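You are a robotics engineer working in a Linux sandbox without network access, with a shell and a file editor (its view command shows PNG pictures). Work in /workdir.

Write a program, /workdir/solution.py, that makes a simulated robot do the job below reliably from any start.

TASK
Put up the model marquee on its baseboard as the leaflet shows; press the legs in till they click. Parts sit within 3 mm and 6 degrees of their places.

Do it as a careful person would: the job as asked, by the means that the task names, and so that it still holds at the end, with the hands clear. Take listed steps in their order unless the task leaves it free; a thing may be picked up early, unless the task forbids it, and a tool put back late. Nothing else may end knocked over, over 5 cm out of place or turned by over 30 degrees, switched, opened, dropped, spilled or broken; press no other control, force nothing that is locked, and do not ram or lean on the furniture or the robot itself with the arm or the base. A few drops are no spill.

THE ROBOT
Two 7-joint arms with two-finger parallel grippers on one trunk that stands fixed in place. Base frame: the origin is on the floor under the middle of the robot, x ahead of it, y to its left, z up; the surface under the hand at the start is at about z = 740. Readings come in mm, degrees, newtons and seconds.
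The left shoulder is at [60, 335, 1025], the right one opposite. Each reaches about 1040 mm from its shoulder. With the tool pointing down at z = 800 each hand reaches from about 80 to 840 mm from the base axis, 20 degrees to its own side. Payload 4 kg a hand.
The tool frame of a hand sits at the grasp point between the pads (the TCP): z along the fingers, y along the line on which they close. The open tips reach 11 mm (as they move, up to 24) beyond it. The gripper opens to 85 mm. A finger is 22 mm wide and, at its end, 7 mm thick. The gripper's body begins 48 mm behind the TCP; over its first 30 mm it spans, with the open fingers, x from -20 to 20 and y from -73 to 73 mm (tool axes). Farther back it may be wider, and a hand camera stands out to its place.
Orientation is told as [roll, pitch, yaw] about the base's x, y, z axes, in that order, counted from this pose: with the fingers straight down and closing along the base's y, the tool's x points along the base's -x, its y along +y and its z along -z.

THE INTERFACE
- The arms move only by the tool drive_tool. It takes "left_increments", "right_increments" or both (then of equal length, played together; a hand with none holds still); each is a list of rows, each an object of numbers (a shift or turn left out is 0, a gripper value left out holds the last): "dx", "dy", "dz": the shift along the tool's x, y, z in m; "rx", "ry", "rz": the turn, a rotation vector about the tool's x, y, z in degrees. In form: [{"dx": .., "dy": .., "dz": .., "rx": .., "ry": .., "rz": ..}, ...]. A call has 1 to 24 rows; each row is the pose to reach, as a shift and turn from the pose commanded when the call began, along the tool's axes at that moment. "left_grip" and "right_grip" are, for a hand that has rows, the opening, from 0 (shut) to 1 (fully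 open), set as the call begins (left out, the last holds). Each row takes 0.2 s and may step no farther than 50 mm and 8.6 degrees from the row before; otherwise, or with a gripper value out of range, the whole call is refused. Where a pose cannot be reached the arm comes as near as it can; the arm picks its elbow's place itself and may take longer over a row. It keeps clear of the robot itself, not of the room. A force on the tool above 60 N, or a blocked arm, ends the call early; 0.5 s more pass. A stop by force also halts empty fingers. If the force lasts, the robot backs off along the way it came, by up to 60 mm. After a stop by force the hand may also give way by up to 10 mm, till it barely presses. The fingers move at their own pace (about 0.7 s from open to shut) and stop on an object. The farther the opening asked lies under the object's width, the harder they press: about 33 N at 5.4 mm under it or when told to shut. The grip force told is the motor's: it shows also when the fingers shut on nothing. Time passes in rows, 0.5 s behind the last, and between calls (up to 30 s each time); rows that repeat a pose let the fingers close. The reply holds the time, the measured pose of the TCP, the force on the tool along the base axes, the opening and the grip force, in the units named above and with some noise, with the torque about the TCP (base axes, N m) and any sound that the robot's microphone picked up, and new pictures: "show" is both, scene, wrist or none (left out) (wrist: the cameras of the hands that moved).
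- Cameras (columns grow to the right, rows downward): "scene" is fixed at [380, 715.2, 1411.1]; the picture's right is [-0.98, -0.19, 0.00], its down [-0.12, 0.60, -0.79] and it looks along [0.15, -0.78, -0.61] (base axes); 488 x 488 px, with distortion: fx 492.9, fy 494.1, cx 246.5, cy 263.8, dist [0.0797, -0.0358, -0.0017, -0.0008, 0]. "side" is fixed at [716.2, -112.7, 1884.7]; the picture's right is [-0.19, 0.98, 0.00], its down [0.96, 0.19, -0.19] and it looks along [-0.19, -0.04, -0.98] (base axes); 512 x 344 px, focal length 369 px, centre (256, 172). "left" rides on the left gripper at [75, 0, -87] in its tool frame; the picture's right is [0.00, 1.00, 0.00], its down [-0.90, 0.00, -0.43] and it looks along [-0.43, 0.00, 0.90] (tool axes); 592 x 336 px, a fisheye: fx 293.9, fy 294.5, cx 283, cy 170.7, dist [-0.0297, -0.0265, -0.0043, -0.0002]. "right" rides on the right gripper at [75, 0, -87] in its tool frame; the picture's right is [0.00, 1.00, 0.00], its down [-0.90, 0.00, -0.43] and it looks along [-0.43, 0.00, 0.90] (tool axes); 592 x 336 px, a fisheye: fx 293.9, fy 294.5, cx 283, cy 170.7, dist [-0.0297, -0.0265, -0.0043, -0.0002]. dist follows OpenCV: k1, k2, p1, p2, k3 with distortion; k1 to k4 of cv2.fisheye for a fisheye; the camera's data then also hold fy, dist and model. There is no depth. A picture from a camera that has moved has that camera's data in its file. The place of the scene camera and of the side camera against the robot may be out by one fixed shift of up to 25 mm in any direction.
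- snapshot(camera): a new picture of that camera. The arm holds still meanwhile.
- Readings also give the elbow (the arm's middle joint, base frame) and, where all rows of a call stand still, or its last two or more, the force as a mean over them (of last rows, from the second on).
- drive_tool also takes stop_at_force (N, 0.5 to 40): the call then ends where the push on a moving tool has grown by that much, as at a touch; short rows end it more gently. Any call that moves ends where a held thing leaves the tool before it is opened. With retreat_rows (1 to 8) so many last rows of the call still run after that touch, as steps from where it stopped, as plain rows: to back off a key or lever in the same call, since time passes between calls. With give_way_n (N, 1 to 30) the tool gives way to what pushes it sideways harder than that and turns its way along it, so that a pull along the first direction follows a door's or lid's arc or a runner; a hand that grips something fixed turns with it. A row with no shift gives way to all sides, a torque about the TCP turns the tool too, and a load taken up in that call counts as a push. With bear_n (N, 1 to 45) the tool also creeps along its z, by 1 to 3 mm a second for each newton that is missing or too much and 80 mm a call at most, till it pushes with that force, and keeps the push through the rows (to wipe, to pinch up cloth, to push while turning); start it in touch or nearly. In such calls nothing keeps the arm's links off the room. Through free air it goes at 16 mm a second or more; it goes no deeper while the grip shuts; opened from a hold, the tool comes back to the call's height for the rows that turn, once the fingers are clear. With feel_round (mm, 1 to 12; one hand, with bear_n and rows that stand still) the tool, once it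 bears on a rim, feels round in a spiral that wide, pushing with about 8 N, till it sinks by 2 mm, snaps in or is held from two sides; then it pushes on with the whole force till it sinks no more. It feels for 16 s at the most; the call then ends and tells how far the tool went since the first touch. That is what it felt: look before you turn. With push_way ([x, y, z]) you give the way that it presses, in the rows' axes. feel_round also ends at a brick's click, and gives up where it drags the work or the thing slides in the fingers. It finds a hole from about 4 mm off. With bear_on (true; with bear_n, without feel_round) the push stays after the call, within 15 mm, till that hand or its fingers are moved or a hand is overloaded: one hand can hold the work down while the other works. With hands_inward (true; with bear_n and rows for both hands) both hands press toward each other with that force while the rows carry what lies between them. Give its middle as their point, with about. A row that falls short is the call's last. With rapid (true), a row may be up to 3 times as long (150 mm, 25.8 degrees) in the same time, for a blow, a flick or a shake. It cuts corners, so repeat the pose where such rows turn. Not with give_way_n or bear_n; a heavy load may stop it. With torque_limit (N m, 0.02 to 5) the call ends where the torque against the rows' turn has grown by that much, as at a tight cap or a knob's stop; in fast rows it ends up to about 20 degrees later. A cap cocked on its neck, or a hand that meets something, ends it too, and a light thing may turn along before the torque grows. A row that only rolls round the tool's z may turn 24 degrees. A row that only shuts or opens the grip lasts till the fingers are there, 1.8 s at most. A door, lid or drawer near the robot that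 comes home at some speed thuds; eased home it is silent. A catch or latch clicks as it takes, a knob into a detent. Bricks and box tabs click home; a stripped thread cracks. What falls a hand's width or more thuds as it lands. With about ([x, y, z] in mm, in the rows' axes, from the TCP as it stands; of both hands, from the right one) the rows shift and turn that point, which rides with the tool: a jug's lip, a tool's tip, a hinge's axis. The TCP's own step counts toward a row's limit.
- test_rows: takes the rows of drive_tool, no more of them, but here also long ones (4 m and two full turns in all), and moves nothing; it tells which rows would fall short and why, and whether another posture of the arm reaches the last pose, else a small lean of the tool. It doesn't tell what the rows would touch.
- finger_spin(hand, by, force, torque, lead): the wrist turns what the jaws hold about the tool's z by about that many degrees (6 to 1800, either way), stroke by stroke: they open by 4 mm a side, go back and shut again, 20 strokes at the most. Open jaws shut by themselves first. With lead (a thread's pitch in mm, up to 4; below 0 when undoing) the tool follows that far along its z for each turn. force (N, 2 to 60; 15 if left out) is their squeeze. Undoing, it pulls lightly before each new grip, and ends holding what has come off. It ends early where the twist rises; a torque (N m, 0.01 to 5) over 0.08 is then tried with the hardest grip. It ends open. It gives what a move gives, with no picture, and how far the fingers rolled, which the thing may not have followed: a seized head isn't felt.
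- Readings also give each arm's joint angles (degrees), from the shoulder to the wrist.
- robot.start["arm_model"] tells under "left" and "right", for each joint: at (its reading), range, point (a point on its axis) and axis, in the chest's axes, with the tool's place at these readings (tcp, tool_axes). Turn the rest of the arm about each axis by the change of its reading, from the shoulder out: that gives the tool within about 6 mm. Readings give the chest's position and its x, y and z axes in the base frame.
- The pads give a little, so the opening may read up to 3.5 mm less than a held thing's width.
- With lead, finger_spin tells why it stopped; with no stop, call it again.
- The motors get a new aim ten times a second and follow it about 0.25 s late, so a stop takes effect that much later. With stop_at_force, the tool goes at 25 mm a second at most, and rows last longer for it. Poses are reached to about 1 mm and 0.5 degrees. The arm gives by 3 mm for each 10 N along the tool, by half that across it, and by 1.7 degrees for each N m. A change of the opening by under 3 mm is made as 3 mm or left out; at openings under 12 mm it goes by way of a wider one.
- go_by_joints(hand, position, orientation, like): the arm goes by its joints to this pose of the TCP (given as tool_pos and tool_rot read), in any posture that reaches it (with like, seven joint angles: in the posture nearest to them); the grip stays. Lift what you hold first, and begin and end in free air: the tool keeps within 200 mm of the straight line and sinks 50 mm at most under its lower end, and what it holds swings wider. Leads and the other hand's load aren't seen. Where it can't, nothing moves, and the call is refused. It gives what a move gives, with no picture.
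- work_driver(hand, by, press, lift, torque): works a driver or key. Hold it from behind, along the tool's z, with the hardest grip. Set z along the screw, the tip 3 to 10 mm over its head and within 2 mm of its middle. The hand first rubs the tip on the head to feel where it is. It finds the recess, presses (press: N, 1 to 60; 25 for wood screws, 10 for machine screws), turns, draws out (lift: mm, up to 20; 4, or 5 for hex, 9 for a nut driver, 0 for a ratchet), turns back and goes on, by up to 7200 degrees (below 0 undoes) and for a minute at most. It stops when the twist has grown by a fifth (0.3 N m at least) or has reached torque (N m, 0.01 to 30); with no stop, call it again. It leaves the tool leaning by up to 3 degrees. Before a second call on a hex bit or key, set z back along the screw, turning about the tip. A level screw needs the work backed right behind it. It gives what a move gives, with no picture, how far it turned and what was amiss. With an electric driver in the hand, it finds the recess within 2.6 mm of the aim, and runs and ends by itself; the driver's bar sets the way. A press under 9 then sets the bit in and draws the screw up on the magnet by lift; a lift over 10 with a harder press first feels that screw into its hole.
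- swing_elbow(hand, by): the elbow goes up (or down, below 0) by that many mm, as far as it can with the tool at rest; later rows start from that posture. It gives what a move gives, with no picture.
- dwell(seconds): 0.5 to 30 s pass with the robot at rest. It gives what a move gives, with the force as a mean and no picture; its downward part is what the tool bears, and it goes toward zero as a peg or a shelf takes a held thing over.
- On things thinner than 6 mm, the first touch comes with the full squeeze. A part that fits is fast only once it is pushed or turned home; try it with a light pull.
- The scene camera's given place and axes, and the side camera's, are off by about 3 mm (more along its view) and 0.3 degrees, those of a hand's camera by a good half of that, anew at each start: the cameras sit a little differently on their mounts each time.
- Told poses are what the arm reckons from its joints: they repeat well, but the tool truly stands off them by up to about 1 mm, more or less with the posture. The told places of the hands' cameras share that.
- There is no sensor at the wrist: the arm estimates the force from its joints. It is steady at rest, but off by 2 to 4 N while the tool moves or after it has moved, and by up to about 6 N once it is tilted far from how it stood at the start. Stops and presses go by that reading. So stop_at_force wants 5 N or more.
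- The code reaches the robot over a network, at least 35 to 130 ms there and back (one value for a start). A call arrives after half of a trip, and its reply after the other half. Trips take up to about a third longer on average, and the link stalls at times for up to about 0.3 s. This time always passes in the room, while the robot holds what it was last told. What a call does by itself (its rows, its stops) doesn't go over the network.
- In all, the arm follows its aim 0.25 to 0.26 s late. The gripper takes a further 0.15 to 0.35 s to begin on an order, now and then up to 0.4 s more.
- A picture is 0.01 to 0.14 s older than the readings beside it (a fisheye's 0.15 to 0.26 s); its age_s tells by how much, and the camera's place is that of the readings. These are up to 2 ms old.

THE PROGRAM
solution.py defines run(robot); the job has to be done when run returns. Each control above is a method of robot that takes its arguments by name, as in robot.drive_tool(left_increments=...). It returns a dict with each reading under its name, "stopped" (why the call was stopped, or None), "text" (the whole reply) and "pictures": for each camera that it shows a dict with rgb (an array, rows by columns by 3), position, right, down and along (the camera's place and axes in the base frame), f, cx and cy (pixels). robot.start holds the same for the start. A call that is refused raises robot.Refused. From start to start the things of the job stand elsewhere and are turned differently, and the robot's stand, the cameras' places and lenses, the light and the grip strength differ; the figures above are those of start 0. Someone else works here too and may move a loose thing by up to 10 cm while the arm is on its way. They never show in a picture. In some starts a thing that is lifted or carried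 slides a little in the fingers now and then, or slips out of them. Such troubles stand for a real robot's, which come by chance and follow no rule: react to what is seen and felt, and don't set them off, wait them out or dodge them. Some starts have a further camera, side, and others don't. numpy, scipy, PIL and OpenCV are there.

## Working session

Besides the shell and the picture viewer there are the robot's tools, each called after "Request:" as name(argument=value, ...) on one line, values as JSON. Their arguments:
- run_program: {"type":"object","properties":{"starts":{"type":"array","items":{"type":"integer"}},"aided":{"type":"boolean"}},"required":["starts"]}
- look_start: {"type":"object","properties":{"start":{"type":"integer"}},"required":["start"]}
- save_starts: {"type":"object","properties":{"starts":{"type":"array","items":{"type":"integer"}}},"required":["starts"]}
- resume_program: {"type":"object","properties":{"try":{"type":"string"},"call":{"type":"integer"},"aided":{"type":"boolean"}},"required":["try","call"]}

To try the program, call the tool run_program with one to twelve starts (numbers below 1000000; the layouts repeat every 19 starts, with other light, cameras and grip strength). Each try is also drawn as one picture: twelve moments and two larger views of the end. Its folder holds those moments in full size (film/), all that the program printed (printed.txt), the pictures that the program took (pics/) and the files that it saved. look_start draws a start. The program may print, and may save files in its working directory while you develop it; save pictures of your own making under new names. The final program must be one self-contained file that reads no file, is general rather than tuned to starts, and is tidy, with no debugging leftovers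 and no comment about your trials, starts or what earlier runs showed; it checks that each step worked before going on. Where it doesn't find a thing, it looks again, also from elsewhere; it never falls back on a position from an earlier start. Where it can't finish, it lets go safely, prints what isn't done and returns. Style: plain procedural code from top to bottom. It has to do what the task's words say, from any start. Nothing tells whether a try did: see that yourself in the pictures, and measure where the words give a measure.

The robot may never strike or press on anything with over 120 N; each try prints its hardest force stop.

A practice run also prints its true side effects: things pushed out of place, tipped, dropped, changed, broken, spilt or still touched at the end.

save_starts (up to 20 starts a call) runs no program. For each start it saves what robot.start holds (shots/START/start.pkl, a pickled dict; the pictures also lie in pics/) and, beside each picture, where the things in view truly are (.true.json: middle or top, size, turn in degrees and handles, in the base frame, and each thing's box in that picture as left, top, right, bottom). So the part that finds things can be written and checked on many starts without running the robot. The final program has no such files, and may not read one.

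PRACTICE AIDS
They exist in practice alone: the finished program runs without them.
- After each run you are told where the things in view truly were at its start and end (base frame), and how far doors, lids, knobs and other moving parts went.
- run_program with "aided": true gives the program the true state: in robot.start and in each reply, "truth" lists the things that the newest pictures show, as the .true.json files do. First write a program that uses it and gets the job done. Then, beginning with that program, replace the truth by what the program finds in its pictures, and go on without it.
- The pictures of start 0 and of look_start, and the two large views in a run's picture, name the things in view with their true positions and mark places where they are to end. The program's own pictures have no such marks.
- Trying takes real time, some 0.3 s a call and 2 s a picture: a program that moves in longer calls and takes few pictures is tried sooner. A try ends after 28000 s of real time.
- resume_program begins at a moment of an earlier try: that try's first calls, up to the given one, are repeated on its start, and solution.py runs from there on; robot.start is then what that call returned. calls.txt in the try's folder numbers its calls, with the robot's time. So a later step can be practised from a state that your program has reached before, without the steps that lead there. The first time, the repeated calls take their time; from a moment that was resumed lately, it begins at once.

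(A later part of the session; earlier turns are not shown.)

View /workdir/tmp/m.png

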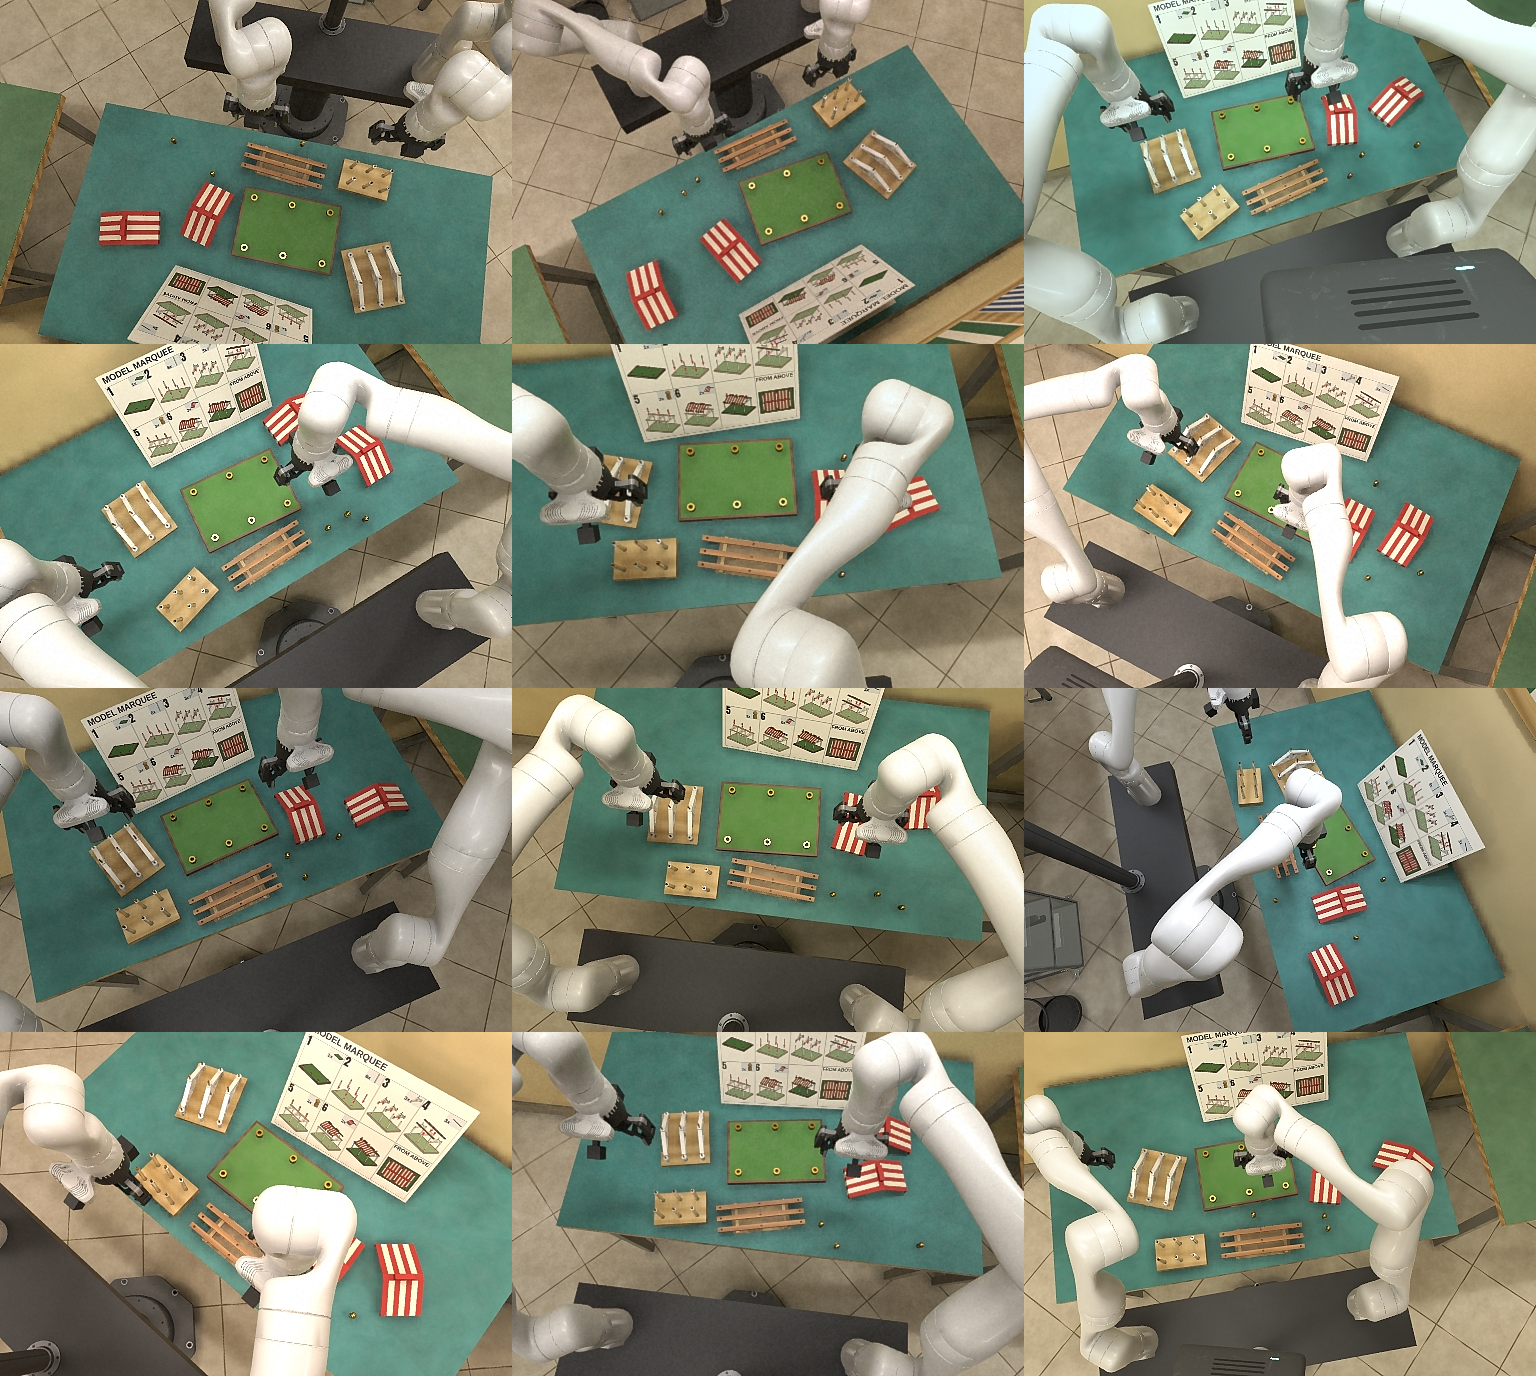

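View /workdir/tmp/a.png

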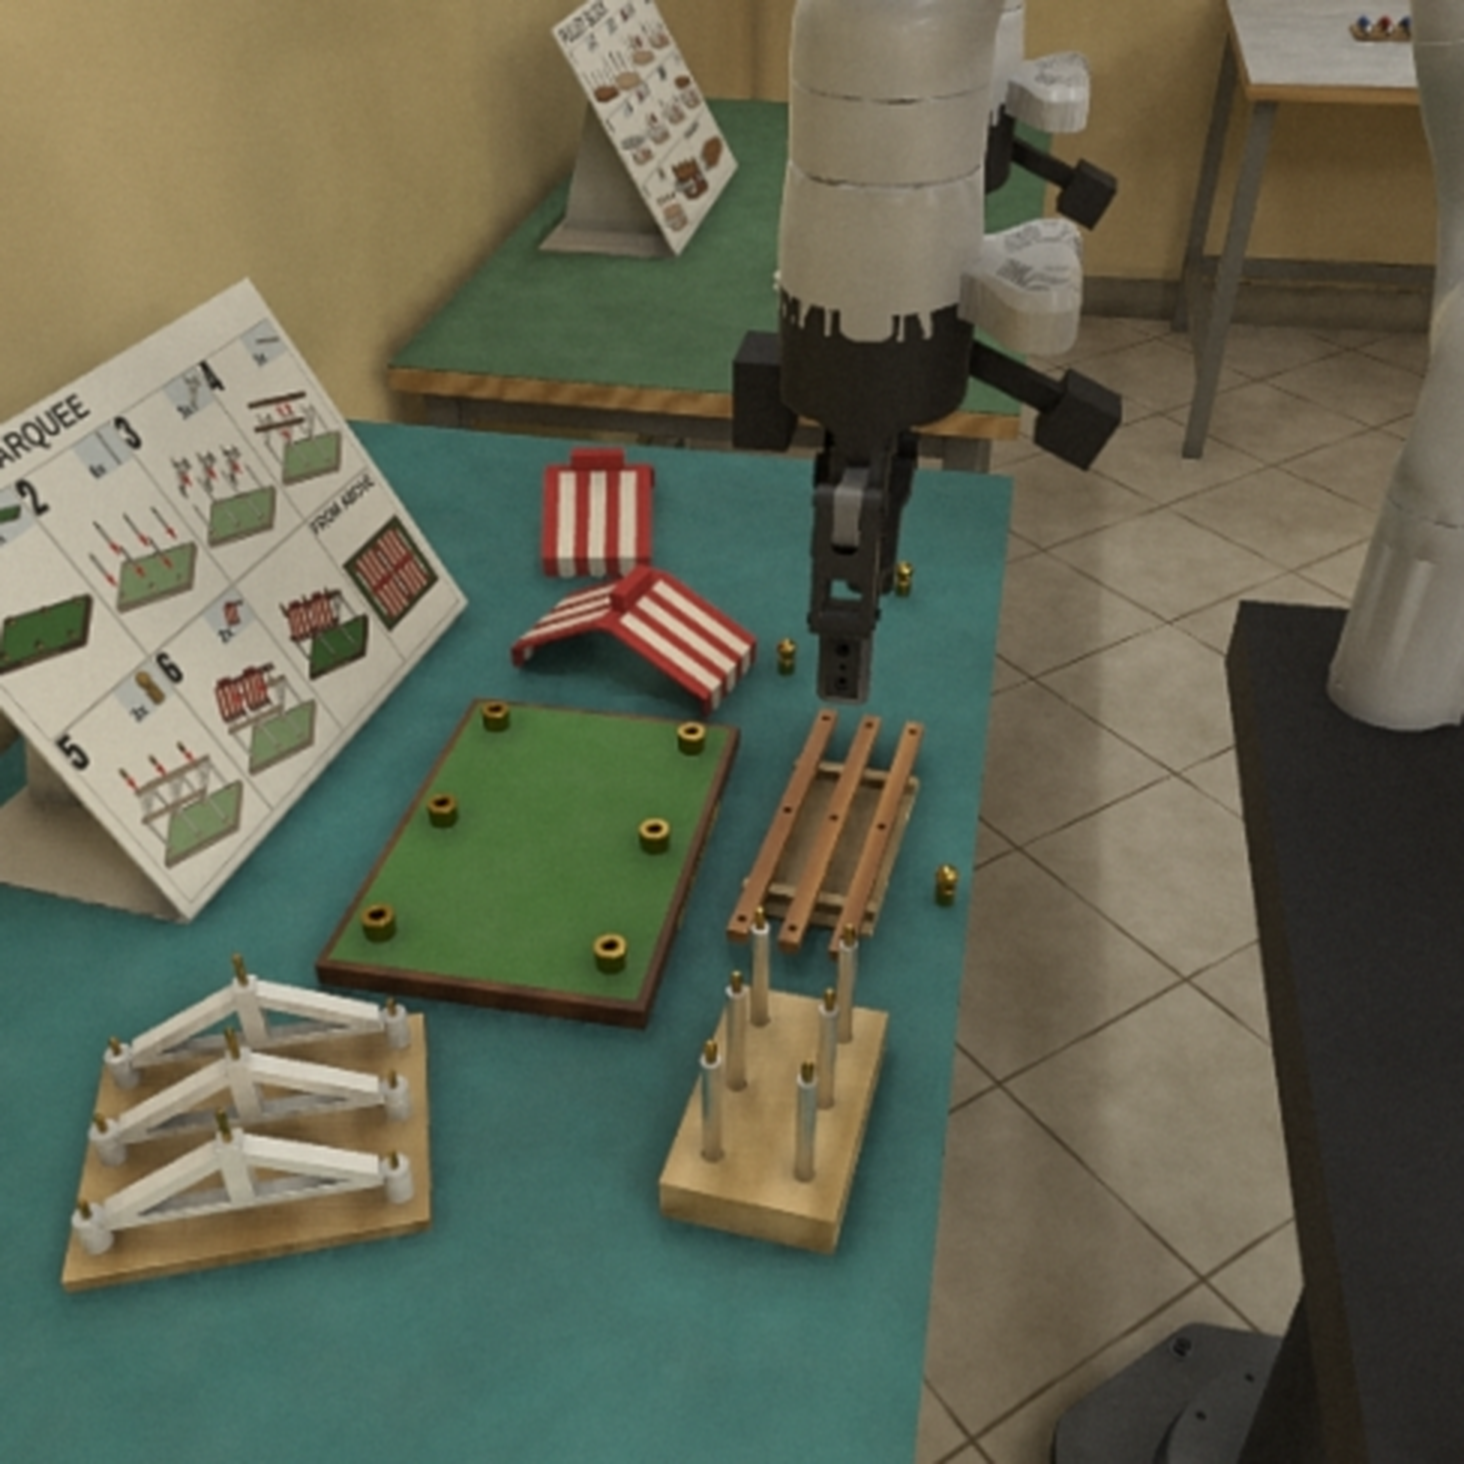

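```bash
cd /workdir; cat > dev/base.py <<'E'
import time, pickle
import numpy as np
import cv2
from scipy.spatial.transform import Rotation as Rot

DOWN = np.diag([-1.0, 1.0, -1.0])
S = {}

def rot_of(rpy):
    return Rot.from_euler("xyz", rpy, degrees=True).as_matrix() @ DOWN

def note(reply):
    S["last"] = reply
    return reply

def pose(hand):
    r = S["last"]
    return np.array(r[hand + "_tool_pos"], float), rot_of(r[hand + "_tool_rot"])

def begin(robot):
    S["robot"] = robot
    note(robot.start)
    S["cmd"] = {h: pose(h) for h in ("left", "right")}
    S["n"] = 0

def rows_to(p0, R0, p1, R1, step=40.0, turn=8.0):
    rv = Rot.from_matrix(R0.T @ R1).as_rotvec(degrees=True)
    n = int(max(1, np.ceil(np.linalg.norm(p1 - p0) / step), np.ceil(np.linalg.norm(rv) / turn)))
    return [(p0 + (p1 - p0) * k / n, R0 @ Rot.from_rotvec(rv * k / n, degrees=True).as_matrix()) for k in range(1, n + 1)]

def as_rows(p0, R0, poses):
    rows = []
    for p, R in poses:
        d = R0.T @ (p - p0) / 1000
        r = Rot.from_matrix(R0.T @ R).as_rotvec(degrees=True)
        rows.append(dict(zip(("dx", "dy", "dz", "rx", "ry", "rz"), map(float, (*d, *r)))))
    return rows

def move(hand, p, R=None, grip=None, step=40.0, hold=0, **kw):
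    p0, R0 = S["cmd"][hand]
    R = R0 if R is None else R
    p = np.array(p, float)
    poses = rows_to(p0, R0, p, R, step) + [(p, R)] * hold
    while poses:
        part, poses = poses[:24], poses[24:]
        args = {hand + "_increments": as_rows(*S["cmd"][hand], part), **kw}
        if grip is not None:
            args[hand + "_grip"] = grip / 85.0
        r = note(S["robot"].drive_tool(**args))
        S["cmd"][hand] = part[-1]
        if r["stopped"] or "bear_n" in kw:
            S["cmd"][hand] = pose(hand)
            break
    return r

def snap(cam, tag=""):
    r = S["robot"].snapshot(camera=cam)
    pic = r["pictures"][cam]
    S["n"] += 1
    pickle.dump({"pic": pic, "reply": {k: v for k, v in r.items() if k != "pictures"}, "last": {k: v for k, v in S["last"].items() if k != "pictures"}}, open(f"s{S['n']:03d}_{cam}_{tag}.pkl", "wb"))
    return pic

def cam_at(hand, target, dist, rpy):
    R = rot_of(rpy)
    along = R @ np.array([-0.43, 0, 0.9028])
    p = np.array(target, float) - dist * along - R @ np.array([75, 0, -87.0])
    r = move(hand, p, R, hold=2)
    print(hand, "asked", p.round(1), rpy, "got", r[hand + "_tool_pos"], r[hand + "_tool_rot"], r["stopped"], r["t"])
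E
cp dev/base.py solution.py; cat >> solution.py <<'E'

def run(robot):
    begin(robot)
    print(robot.start["text"])
    print([a for a in dir(robot) if not a.startswith("_")])
    print(robot.start.get("truth"))
    move("left", [400, 350, 1050], rot_of([0, 0, 0]))
    print(S["last"]["text"])
    for y in (-130, -30, 70):
        for z in (800, 900):
            cam_at("right", [760 + (z - 800) * 0.8, y, z], 260, [0, -25, 0]); snap("right", "leaf")
    print(robot.snapshot(camera="scene")["text"])
    move("right", [500, -100, 1000], rot_of([0, 0, 0]))
    cam_at("right", [548, -25, 760], 300, [0, 0, 0]); snap("right", "board")
    cam_at("right", [475, -29, 774], 150, [0, 0, 0]); snap("right", "socket")
    cam_at("right", [475, -29, 774], 170, [0, 20, 0]); snap("right", "socket")
    cam_at("right", [367, -59, 765], 230, [0, 0, 0]); snap("right", "rail")
    cam_at("right", [360, -170, 765], 160, [0, 0, 0]); snap("right", "rail")
    cam_at("right", [363, -363, 760], 160, [0, 0, 0]); snap("right", "finial")
    cam_at("right", [363, -363, 760], 160, [0, -30, 0]); snap("right", "finial")
    move("right", [400, -300, 950], rot_of([0, 0, 0]))
    cam_at("right", [564, -277, 800], 200, [0, 0, 0]); snap("right", "roof")
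    cam_at("right", [564, -277, 800], 200, [0, 0, -80]); snap("right", "roof")
    cam_at("right", [564, -277, 780], 220, [0, -40, -98]); snap("right", "roof")
    move("right", [450, -250, 1000], rot_of([0, 0, -40]))
    move("right", [400, -400, 1050], rot_of([0, 0, 0]))
    cam_at("left", [337, 172, 830], 200, [0, 0, 0]); snap("left", "legs")
    cam_at("left", [337, 172, 820], 200, [0, -30, 0]); snap("left", "legs")
    move("left", [400, 250, 1000], rot_of([0, 0, 0]))
    cam_at("left", [531, 254, 800], 220, [0, 0, 0]); snap("left", "truss")
    cam_at("left", [531, 254, 800], 220, [0, 0, -87]); snap("left", "truss")
    cam_at("left", [531, 309, 795], 200, [0, -40, -87]); snap("left", "truss")
E
```

```text
(no output)
```

Request:
run_program(starts=[7], aided=true)

```text
start 7: the program ran to its end; ended at 56 s after 49 calls; force stops 0; side effects: none; picture: runs/002_start7/film.png
truly, at the start (base frame, mm): model baseboard middle [548.0, -25.0, 757.0], turned -87.0 degrees; roof truss middle [529.0, 309.0, 792.0], turned -87.0 degrees; roof truss middle [531.0, 254.0, 792.0], turned -87.0 degrees; roof truss middle [534.0, 200.0, 792.0], turned -87.0 degrees; roof rail middle [334.0, -56.0, 760.0], turned -94.0 degrees; roof rail middle [367.0, -59.0, 760.0], turned -94.0 degrees; roof rail middle [400.0, -61.0, 760.0], turned -94.0 degrees; ball finial middle [363.0, -363.0, 755.0], turned -14.0 degrees; ball finial middle [347.0, -235.0, 755.0], turned 102.0 degrees; ball finial middle [333.0, -435.0, 755.0], turned -140.0 degrees; striped roof bay middle [564.0, -277.0, 780.0], turned 82.0 degrees; striped roof bay middle [658.0, -460.0, 780.0], turned -82.0 degrees; marquee leg middle [362.0, 222.0, 800.0], turned -89.0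 degrees; marquee leg middle [363.0, 172.0, 800.0], turned -89.0 degrees; marquee leg middle [364.0, 122.0, 800.0], turned -89.0 degrees; marquee leg middle [312.0, 221.0, 800.0], turned -89.0 degrees
truly, at the end (base frame, mm): model baseboard middle [548.0, -25.0, 757.0], turned -87.0 degrees; roof truss middle [529.0, 309.0, 792.0], turned -87.0 degrees; roof truss middle [531.0, 254.0, 792.0], turned -87.0 degrees; roof truss middle [534.0, 200.0, 792.0], turned -87.0 degrees; roof rail middle [334.0, -56.0, 760.0], turned -94.0 degrees; roof rail middle [367.0, -59.0, 760.0], turned -94.0 degrees; roof rail middle [400.0, -61.0, 760.0], turned -94.0 degrees; ball finial middle [363.0, -363.0, 755.0], turned -14.0 degrees; ball finial middle [347.0, -235.0, 755.0], turned 102.0 degrees; ball finial middle [333.0, -435.0, 755.0], turned -140.0 degrees; striped roof bay middle [564.0, -277.0, 780.0], turned 82.0 degrees; striped roof bay middle [658.0, -460.0, 780.0], turned -82.0 degrees; marquee leg middle [362.0, 222.0, 800.0], turned -89.0 degrees; marquee leg middle [363.0, 172.0, 800.0], turned -89.0 degrees; marquee leg middle [364.0, 122.0, 800.0], turned -89.0 degrees; marquee leg middle [312.0, 221.0, 800.0], turned -89.0 degrees
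t_tool_rot: [0.1, -0.1, 0.0]
right_wrist_force: [-0.7, 1.2, 2.3]
right_moment: [-0.11, -0.13, 0.01]
right_gripper_width: 85.2
right_grip_force: 0.2
right_joint angles: [-27.5, 30.2, -63.5, 84.1, 27.1, 82.1, 143.5]
right_elbow: [239.1, -433.1, 1391.0]
left joints allow a turn about the tool's z of: [0.0, -350.0]
chest position: [0.1, -0.1, 1024.7]
chest axes: [[1.0, 0.0, 0.0], [0.0, 1.0, 0.0], [0.0, 0.0, 1.0]]
right asked [ 664.2 -130.   918.3] [0, -25, 0] got [664.5, -129.3, 918.7] [0.2, -24.9, 0.0] None 4.1
right asked [ 744.2 -130.  1018.3] [0, -25, 0] got [743.9, -130.0, 1018.2] [0.2, -24.9, 0.0] None 5.9
right asked [664.2 -30.  918.3] [0, -25, 0] got [664.2, -30.0, 918.3] [0.2, -24.9, 0.0] None 7.9
right asked [ 744.2  -30.  1018.3] [0, -25, 0] got [744.3, -30.5, 1018.5] [0.2, -24.9, 0.0] None 9.7
right asked [664.2  70.  918.3] [0, -25, 0] got [663.8, 69.9, 918.2] [0.0, -24.9, 0.0] None 11.7
right asked [ 744.2   70.  1018.3] [0, -25, 0] got [743.7, 69.7, 1018.3] [0.1, -25.0, 0.1] None 14.0
taken
right asked [494.  -25.  943.8] [0, 0, 0] got [493.8, -24.4, 943.8] [-0.1, 0.2, -0.1] None 18.2
right asked [485.5 -29.  822.4] [0, 0, 0] got [484.9, -29.2, 822.5] [-0.1, 0.2, -0.1] None 20.0
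right asked [499.5 -29.  835.8] [0, 20, 0] got [499.7, -29.0, 835.9] [0.0, 20.1, -0.1] None 21.6
right asked [343.1 -59.  885.6] [0, 0, 0] got [342.9, -59.5, 885.7] [-0.1, 0.2, -0.2] None 23.6
right asked [ 366.2 -170.   822.4] [0, 0, 0] got [366.0, -170.2, 822.5] [0.2, -0.1, -0.1] None 25.4
right asked [ 369.2 -363.   817.4] [0, 0, 0] got [368.5, -363.2, 817.7] [0.2, -0.1, 0.0] None 27.4
right asked [ 339.6 -363.   812.9] [0, -30, 0] got [354.6, -363.0, 815.5] [0.0, -15.0, -0.1] None 29.2
right asked [ 553.  -277.   893.6] [0, 0, 0] got [581.4, -277.1, 837.7] [0.1, 15.0, 0.0] None 33.2
right asked [ 562.1 -266.2  893.6] [0, 0, -80] got [590.6, -266.3, 835.9] [-14.8, 2.5, -80.3] None 36.4
right asked [ 576.1 -191.1  852.9] [0, -40, -98] got [593.2, -191.3, 792.4] [-19.8, -40.3, -85.3] None 38.6
left asked [326.  172.  923.6] [0, 0, 0] got [325.5, 171.6, 923.8] [0.0, 0.0, 0.0] None 45.0
left asked [280.7 172.  895.5] [0, -30, 0] got [286.4, 171.1, 899.3] [0.0, -26.3, 0.0] None 47.3
left asked [511.4 254.  911.6] [0, 0, 0] got [517.4, 253.2, 899.7] [0.1, 3.7, -0.2] None 51.6
left asked [530.  273.6 911.6] [0, 0, -87] got [529.9, 266.5, 898.8] [-3.4, 1.6, -62.4] None 54.4
left asked [527.4 377.5 859.6] [0, -40, -87] got [506.8, 305.8, 879.2] [-3.5, -14.8, -60.8] None 55.7
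```

```bash
cd /workdir/runs/002_start7; ls . pics film; cat calls.txt | cut -c1-200 | head -60; head -c 2500 printed.txt
```

```text
.:
calls.txt
film
film.png
pics
printed.txt
s001_right_leaf.pkl
s002_right_leaf.pkl
s003_right_leaf.pkl
s004_right_leaf.pkl
s005_right_leaf.pkl
s006_right_leaf.pkl
s007_right_board.pkl
s008_right_socket.pkl
s009_right_socket.pkl
s010_right_rail.pkl
s011_right_rail.pkl
s012_right_finial.pkl
s013_right_finial.pkl
s014_right_roof.pkl
s015_right_roof.pkl
s016_right_roof.pkl
s017_left_legs.pkl
s018_left_legs.pkl
s019_left_truss.pkl
s020_left_truss.pkl
s021_left_truss.pkl
solution.py

film:
00_0s.png
01_6s.png
02_12s.png
03_14s.png
04_20s.png
05_25s.png
06_31s.png
07_36s.png
08_43s.png
09_50s.png
10_56s.png
11_56s.png

pics:
000_left.json
000_left.png
000_right.json
000_right.png
000_scene.json
000_scene.png
000_side.json
000_side.png
003_right.json
003_right.png
006_right.json
006_right.png
008_right.json
008_right.png
010_right.json
010_right.png
013_right.json
013_right.png
015_right.json
015_right.png
016_scene.json
016_scene.png
019_right.json
019_right.png
022_right.json
022_right.png
024_right.json
024_right.png
026_right.json
026_right.png
029_right.json
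029_right.png
031_right.json
031_right.png
033_right.json
033_right.png
037_right.json
037_right.png
040_right.json
040_right.png
042_right.json
042_right.png
047_left.json
047_left.png
049_left.json
049_left.png
053_left.json
053_left.png
055_left.json
055_left.png
058_left.json
058_left.png
1 1.8 s drive_tool
2 4.1 s drive_tool
3 4.1 s snapshot
4 5.9 s drive_tool
5 6.0 s snapshot
6 7.9 s drive_tool
7 8.0 s snapshot
8 9.7 s drive_tool
9 9.8 s snapshot
10 11.7 s drive_tool
11 11.8 s snapshot
12 14.0 s drive_tool
13 14.0 s snapshot
14 14.1 s snapshot
15 16.6 s drive_tool
16 18.2 s drive_tool
17 18.2 s snapshot
18 20.0 s drive_tool
19 20.0 s snapshot
20 21.6 s drive_tool
21 21.6 s snapshot
22 23.6 s drive_tool
23 23.7 s snapshot
24 25.4 s drive_tool
25 25.5 s snapshot
26 27.4 s drive_tool
27 27.5 s snapshot
28 29.2 s drive_tool
29 29.3 s snapshot
30 31.2 s drive_tool
31 33.2 s drive_tool
32 33.2 s snapshot
33 36.4 s drive_tool
34 36.4 s snapshot
35 38.6 s drive_tool
36 38.6 s snapshot
37 41.2 s drive_tool
38 42.9 s drive_tool
39 45.0 s drive_tool
40 45.1 s snapshot
41 47.3 s drive_tool
42 47.3 s snapshot
43 49.9 s drive_tool
44 51.6 s drive_tool
45 51.7 s snapshot
46 54.4 s drive_tool
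47 54.4 s snapshot
48 55.7 s drive_tool
49 55.8 s snapshot
t: 0.0
left_tool_pos: [494.4, 224.9, 1031.6]
left_tool_rot: [0.0, 0.0, 0.1]
left_wrist_force: [0.0, 0.0, 0.0]
left_moment: [0.0, 0.0, 0.0]
left_gripper_width: 85.2
left_grip_force: 0.2
left_joint angles: [-6.4, 22.7, -29.4, 84.0, 11.2, 76.3, 156.2]
left_elbow: [217.0, 354.0, 1414.0]
right_tool_pos: [487.0, -242.4, 1042.4]
right_tool_rot: [0.0, -0.2, 0.0]
right_wrist_force: [0.0, 0.0, 0.0]
right_moment: [0.0, 0.0, 0.0]
right_gripper_width: 85.2
right_grip_force: 0.0
right_joint angles: [-27.5, 30.2, -63.5, 84.1, 27.1, 82.1, 143.5]
right_elbow: [239.1, -433.1, 1391.0]
chest position: [0.1, -0.1, 1024.7]
chest axes: [[1.0, 0.0004, 0.0], [-0.0004, 1.0, 0.0], [0.0, 0.0, 1.0]]
['Refused', 'start']
[{'name': 'model baseboard', 'centre': [548.0, -25.0, 757.0], 'size': [300.0, 210.0, 34.0], 'yaw': -87.0, 'tilt': 0, 'foot_top_z': [740.0, 774.0]}, {'name': 'roof truss', 'centre': [529.0, 309.0, 792.0], 'size': [14.0, 164.0, 84.0], 'yaw': -87.0, 'tilt': 0, 'foot_top_z': [750.0, 834.0]}, {'name': 'roof truss', 'centre': [531.0, 254.0, 792.0], 'size': [14.0, 164.0, 84.0], 'yaw': -87.0, 'tilt': 0, 'foot_top_z': [750.0, 834.0]}, {'name': 'roof truss', 'centre': [534.0, 200.0, 792.0], 'size': [14.0, 164.0, 84.0], 'yaw': -87.0, 'tilt': 0, 'foot_top_z': [750.0, 834.0]}, {'name': 'roof rail', 'centre': [334.0, -56.0, 760.0], 'size': [254.0, 13.0, 10.0], 'yaw': -94.0, 'tilt': 0, 'foot_top_z': [755.0, 765.0]}, {'name': 'roof rail', 'centre': [367.0, -59.0, 760.0], 'size': [254.0, 13.0, 10.0], 'yaw': -94.0, 'tilt': 0, 'foot_top_z': [755.0, 765.0]}, {'name': 'roof rail', 'centre': [400.0, -61.0, 760.0], 'size': [254.0, 13.0, 10.0], 'yaw': -94.0, 'tilt': 0, 'foot_top_z': [755.0, 765.0]}, {'name': 'ball finial', 'centre': [363.0, -363.0,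 755.0], 'size': [15.0, 15.0, 30.0], 'yaw': -14.0, 'tilt': 0, 'foot_top_z': [740.0, 770.0]}, {'name': 'ball finial', 'centre': [347.0, -235.0, 755.0], 'size': [15.0, 15.0, 30.0], 'yaw': 102.0, 'tilt': 0, 'foot_top_z': [740.0, 770.0]}, {'name': 'ball finial', 'centre': [333.0, -435.0, 755.0], 'size': [15.0, 15.0, 30.0], 'yaw': -140.0, 'tilt': 0, 'foot_top_z': [740.0, 770.0]}, {'name': 'striped roof bay', 'centre': [564.0, -277.0, 780.0], 'size': [96.0, 174.0, 80.0], 'yaw': 82.0, 'tilt': 0, 'foot_top_z': [740.0, 820.0]}, {'name': 'striped roof bay', 'centre': [658.0, -460.0, 780.0], 'size': [96.0, 174.0, 80.0], 'yaw': -82.0, 'tilt': 0, 'foot_top_z': [740.0, 820.0]}, {'name': 'marquee leg', 'centre': [362.0, 222.0, 800.0], 'size': [10.0, 10.0, 108.0], 
```

```bash
cd /workdir; cat > dev/mont.py <<'E'
import sys,pickle,glob
from PIL import Image, ImageDraw
# usage: mont.py cols scale files...
cols=int(sys.argv[1]); sc=float(sys.argv[2]); fs=sys.argv[3:]
crop=None
if fs[0].count(',')==3: crop=tuple(map(int,fs[0].split(','))); fs=fs[1:]
ims=[]
for f in fs:
    im=Image.fromarray(pickle.load(open(f,'rb'))['pic']['rgb']) if f.endswith('pkl') else Image.open(f).convert('RGB')
    if crop: im=im.crop(crop)
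    im=im.resize((int(im.width*sc),int(im.height*sc)),Image.LANCZOS)
    ImageDraw.Draw(im).text((3,3),f.split('/')[-1][:40],fill=(255,0,255))
    ims.append(im)
w=max(i.width for i in ims);h=max(i.height for i in ims)
M=Image.new('RGB',(w*cols,h*((len(ims)+cols-1)//cols)))
for k,i in enumerate(ims): M.paste(i,((k%cols)*w,(k//cols)*h))
M.save('/workdir/tmp/m.png')
E
python3 dev/mont.py 2 1.3 runs/002_start7/s00[1-6]*.pkl; python3 -c "
from PIL import Image
Image.open('tmp/m.png').rotate(180).save('tmp/m.png')"
```

```text
(no output)
```

View /workdir/tmp/m.png

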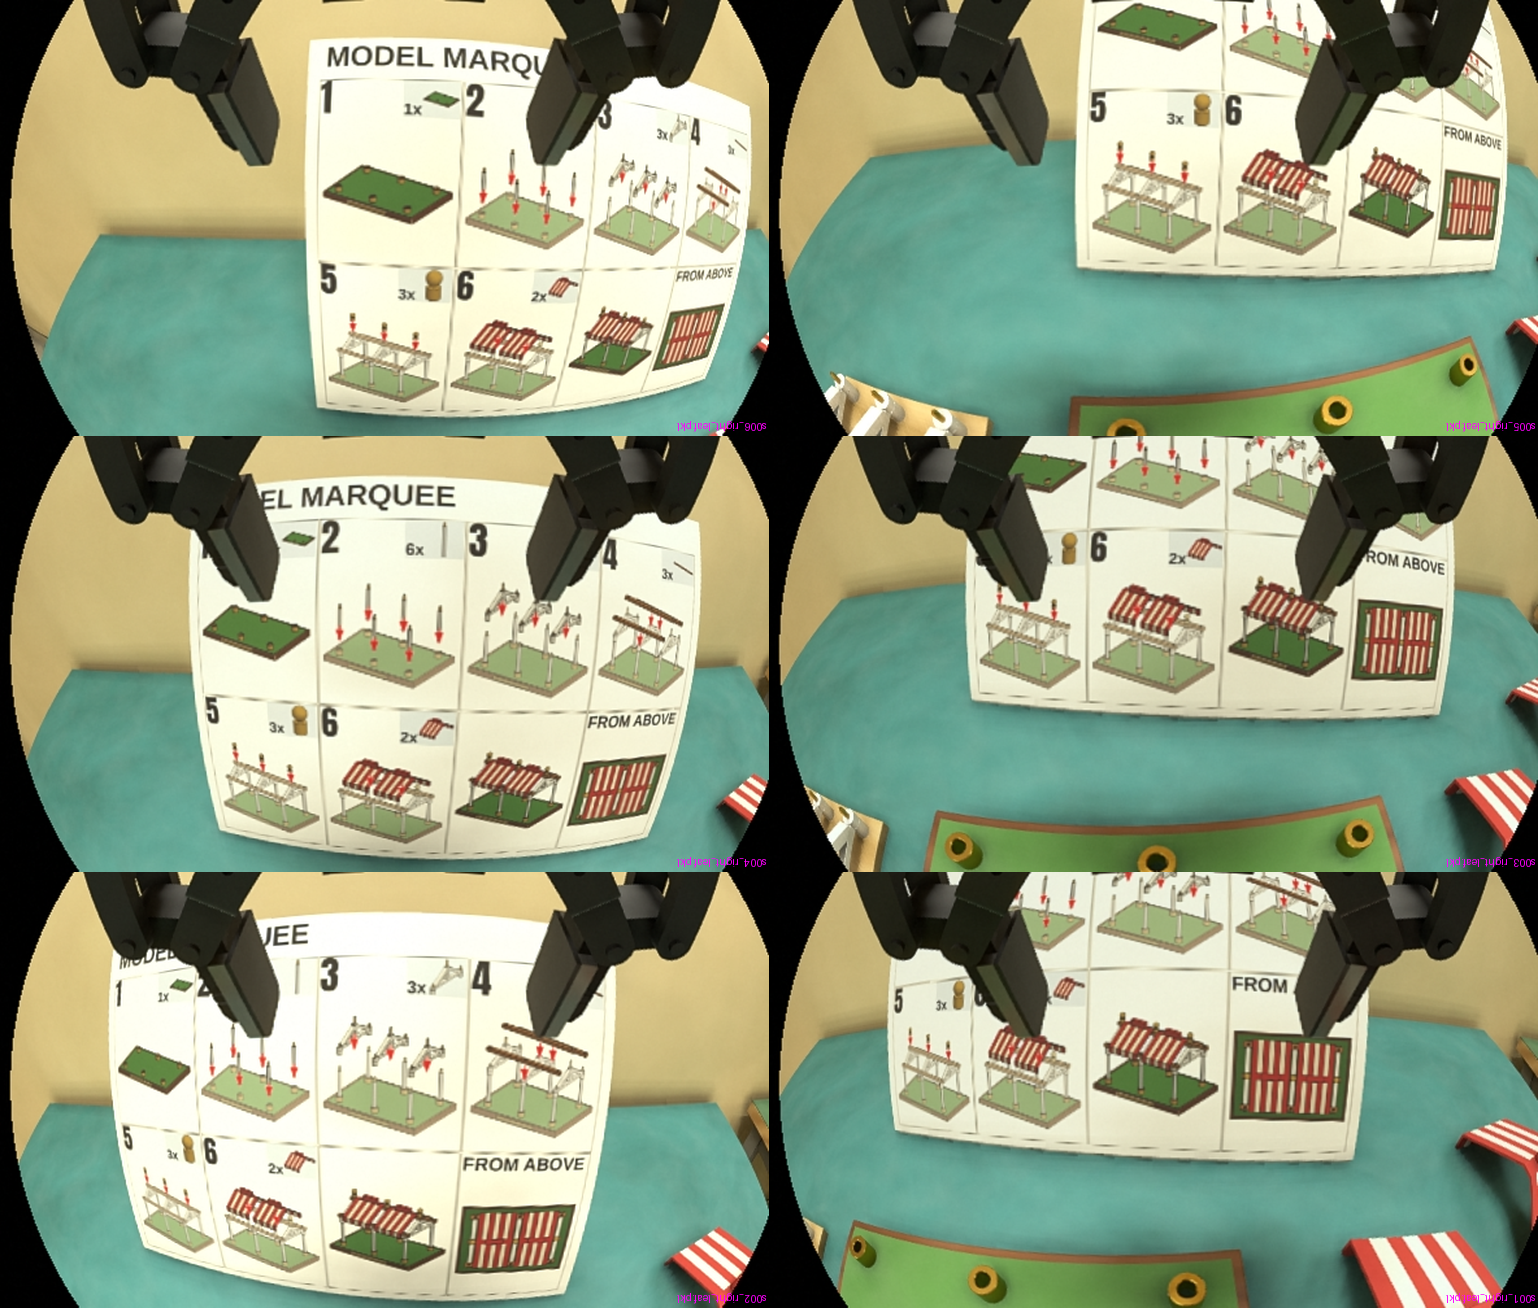

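```bash
cd /workdir; python3 dev/mont.py 2 1.3 runs/002_start7/s00[789]*.pkl runs/002_start7/s01[0123]*.pkl runs/002_start7/s014*.pkl; cp tmp/m.png tmp/a.png;  python3 dev/mont.py 2 1.3 runs/002_start7/s01[5-9]*.pkl runs/002_start7/s02*.pkl
```

```text
(no output)
```

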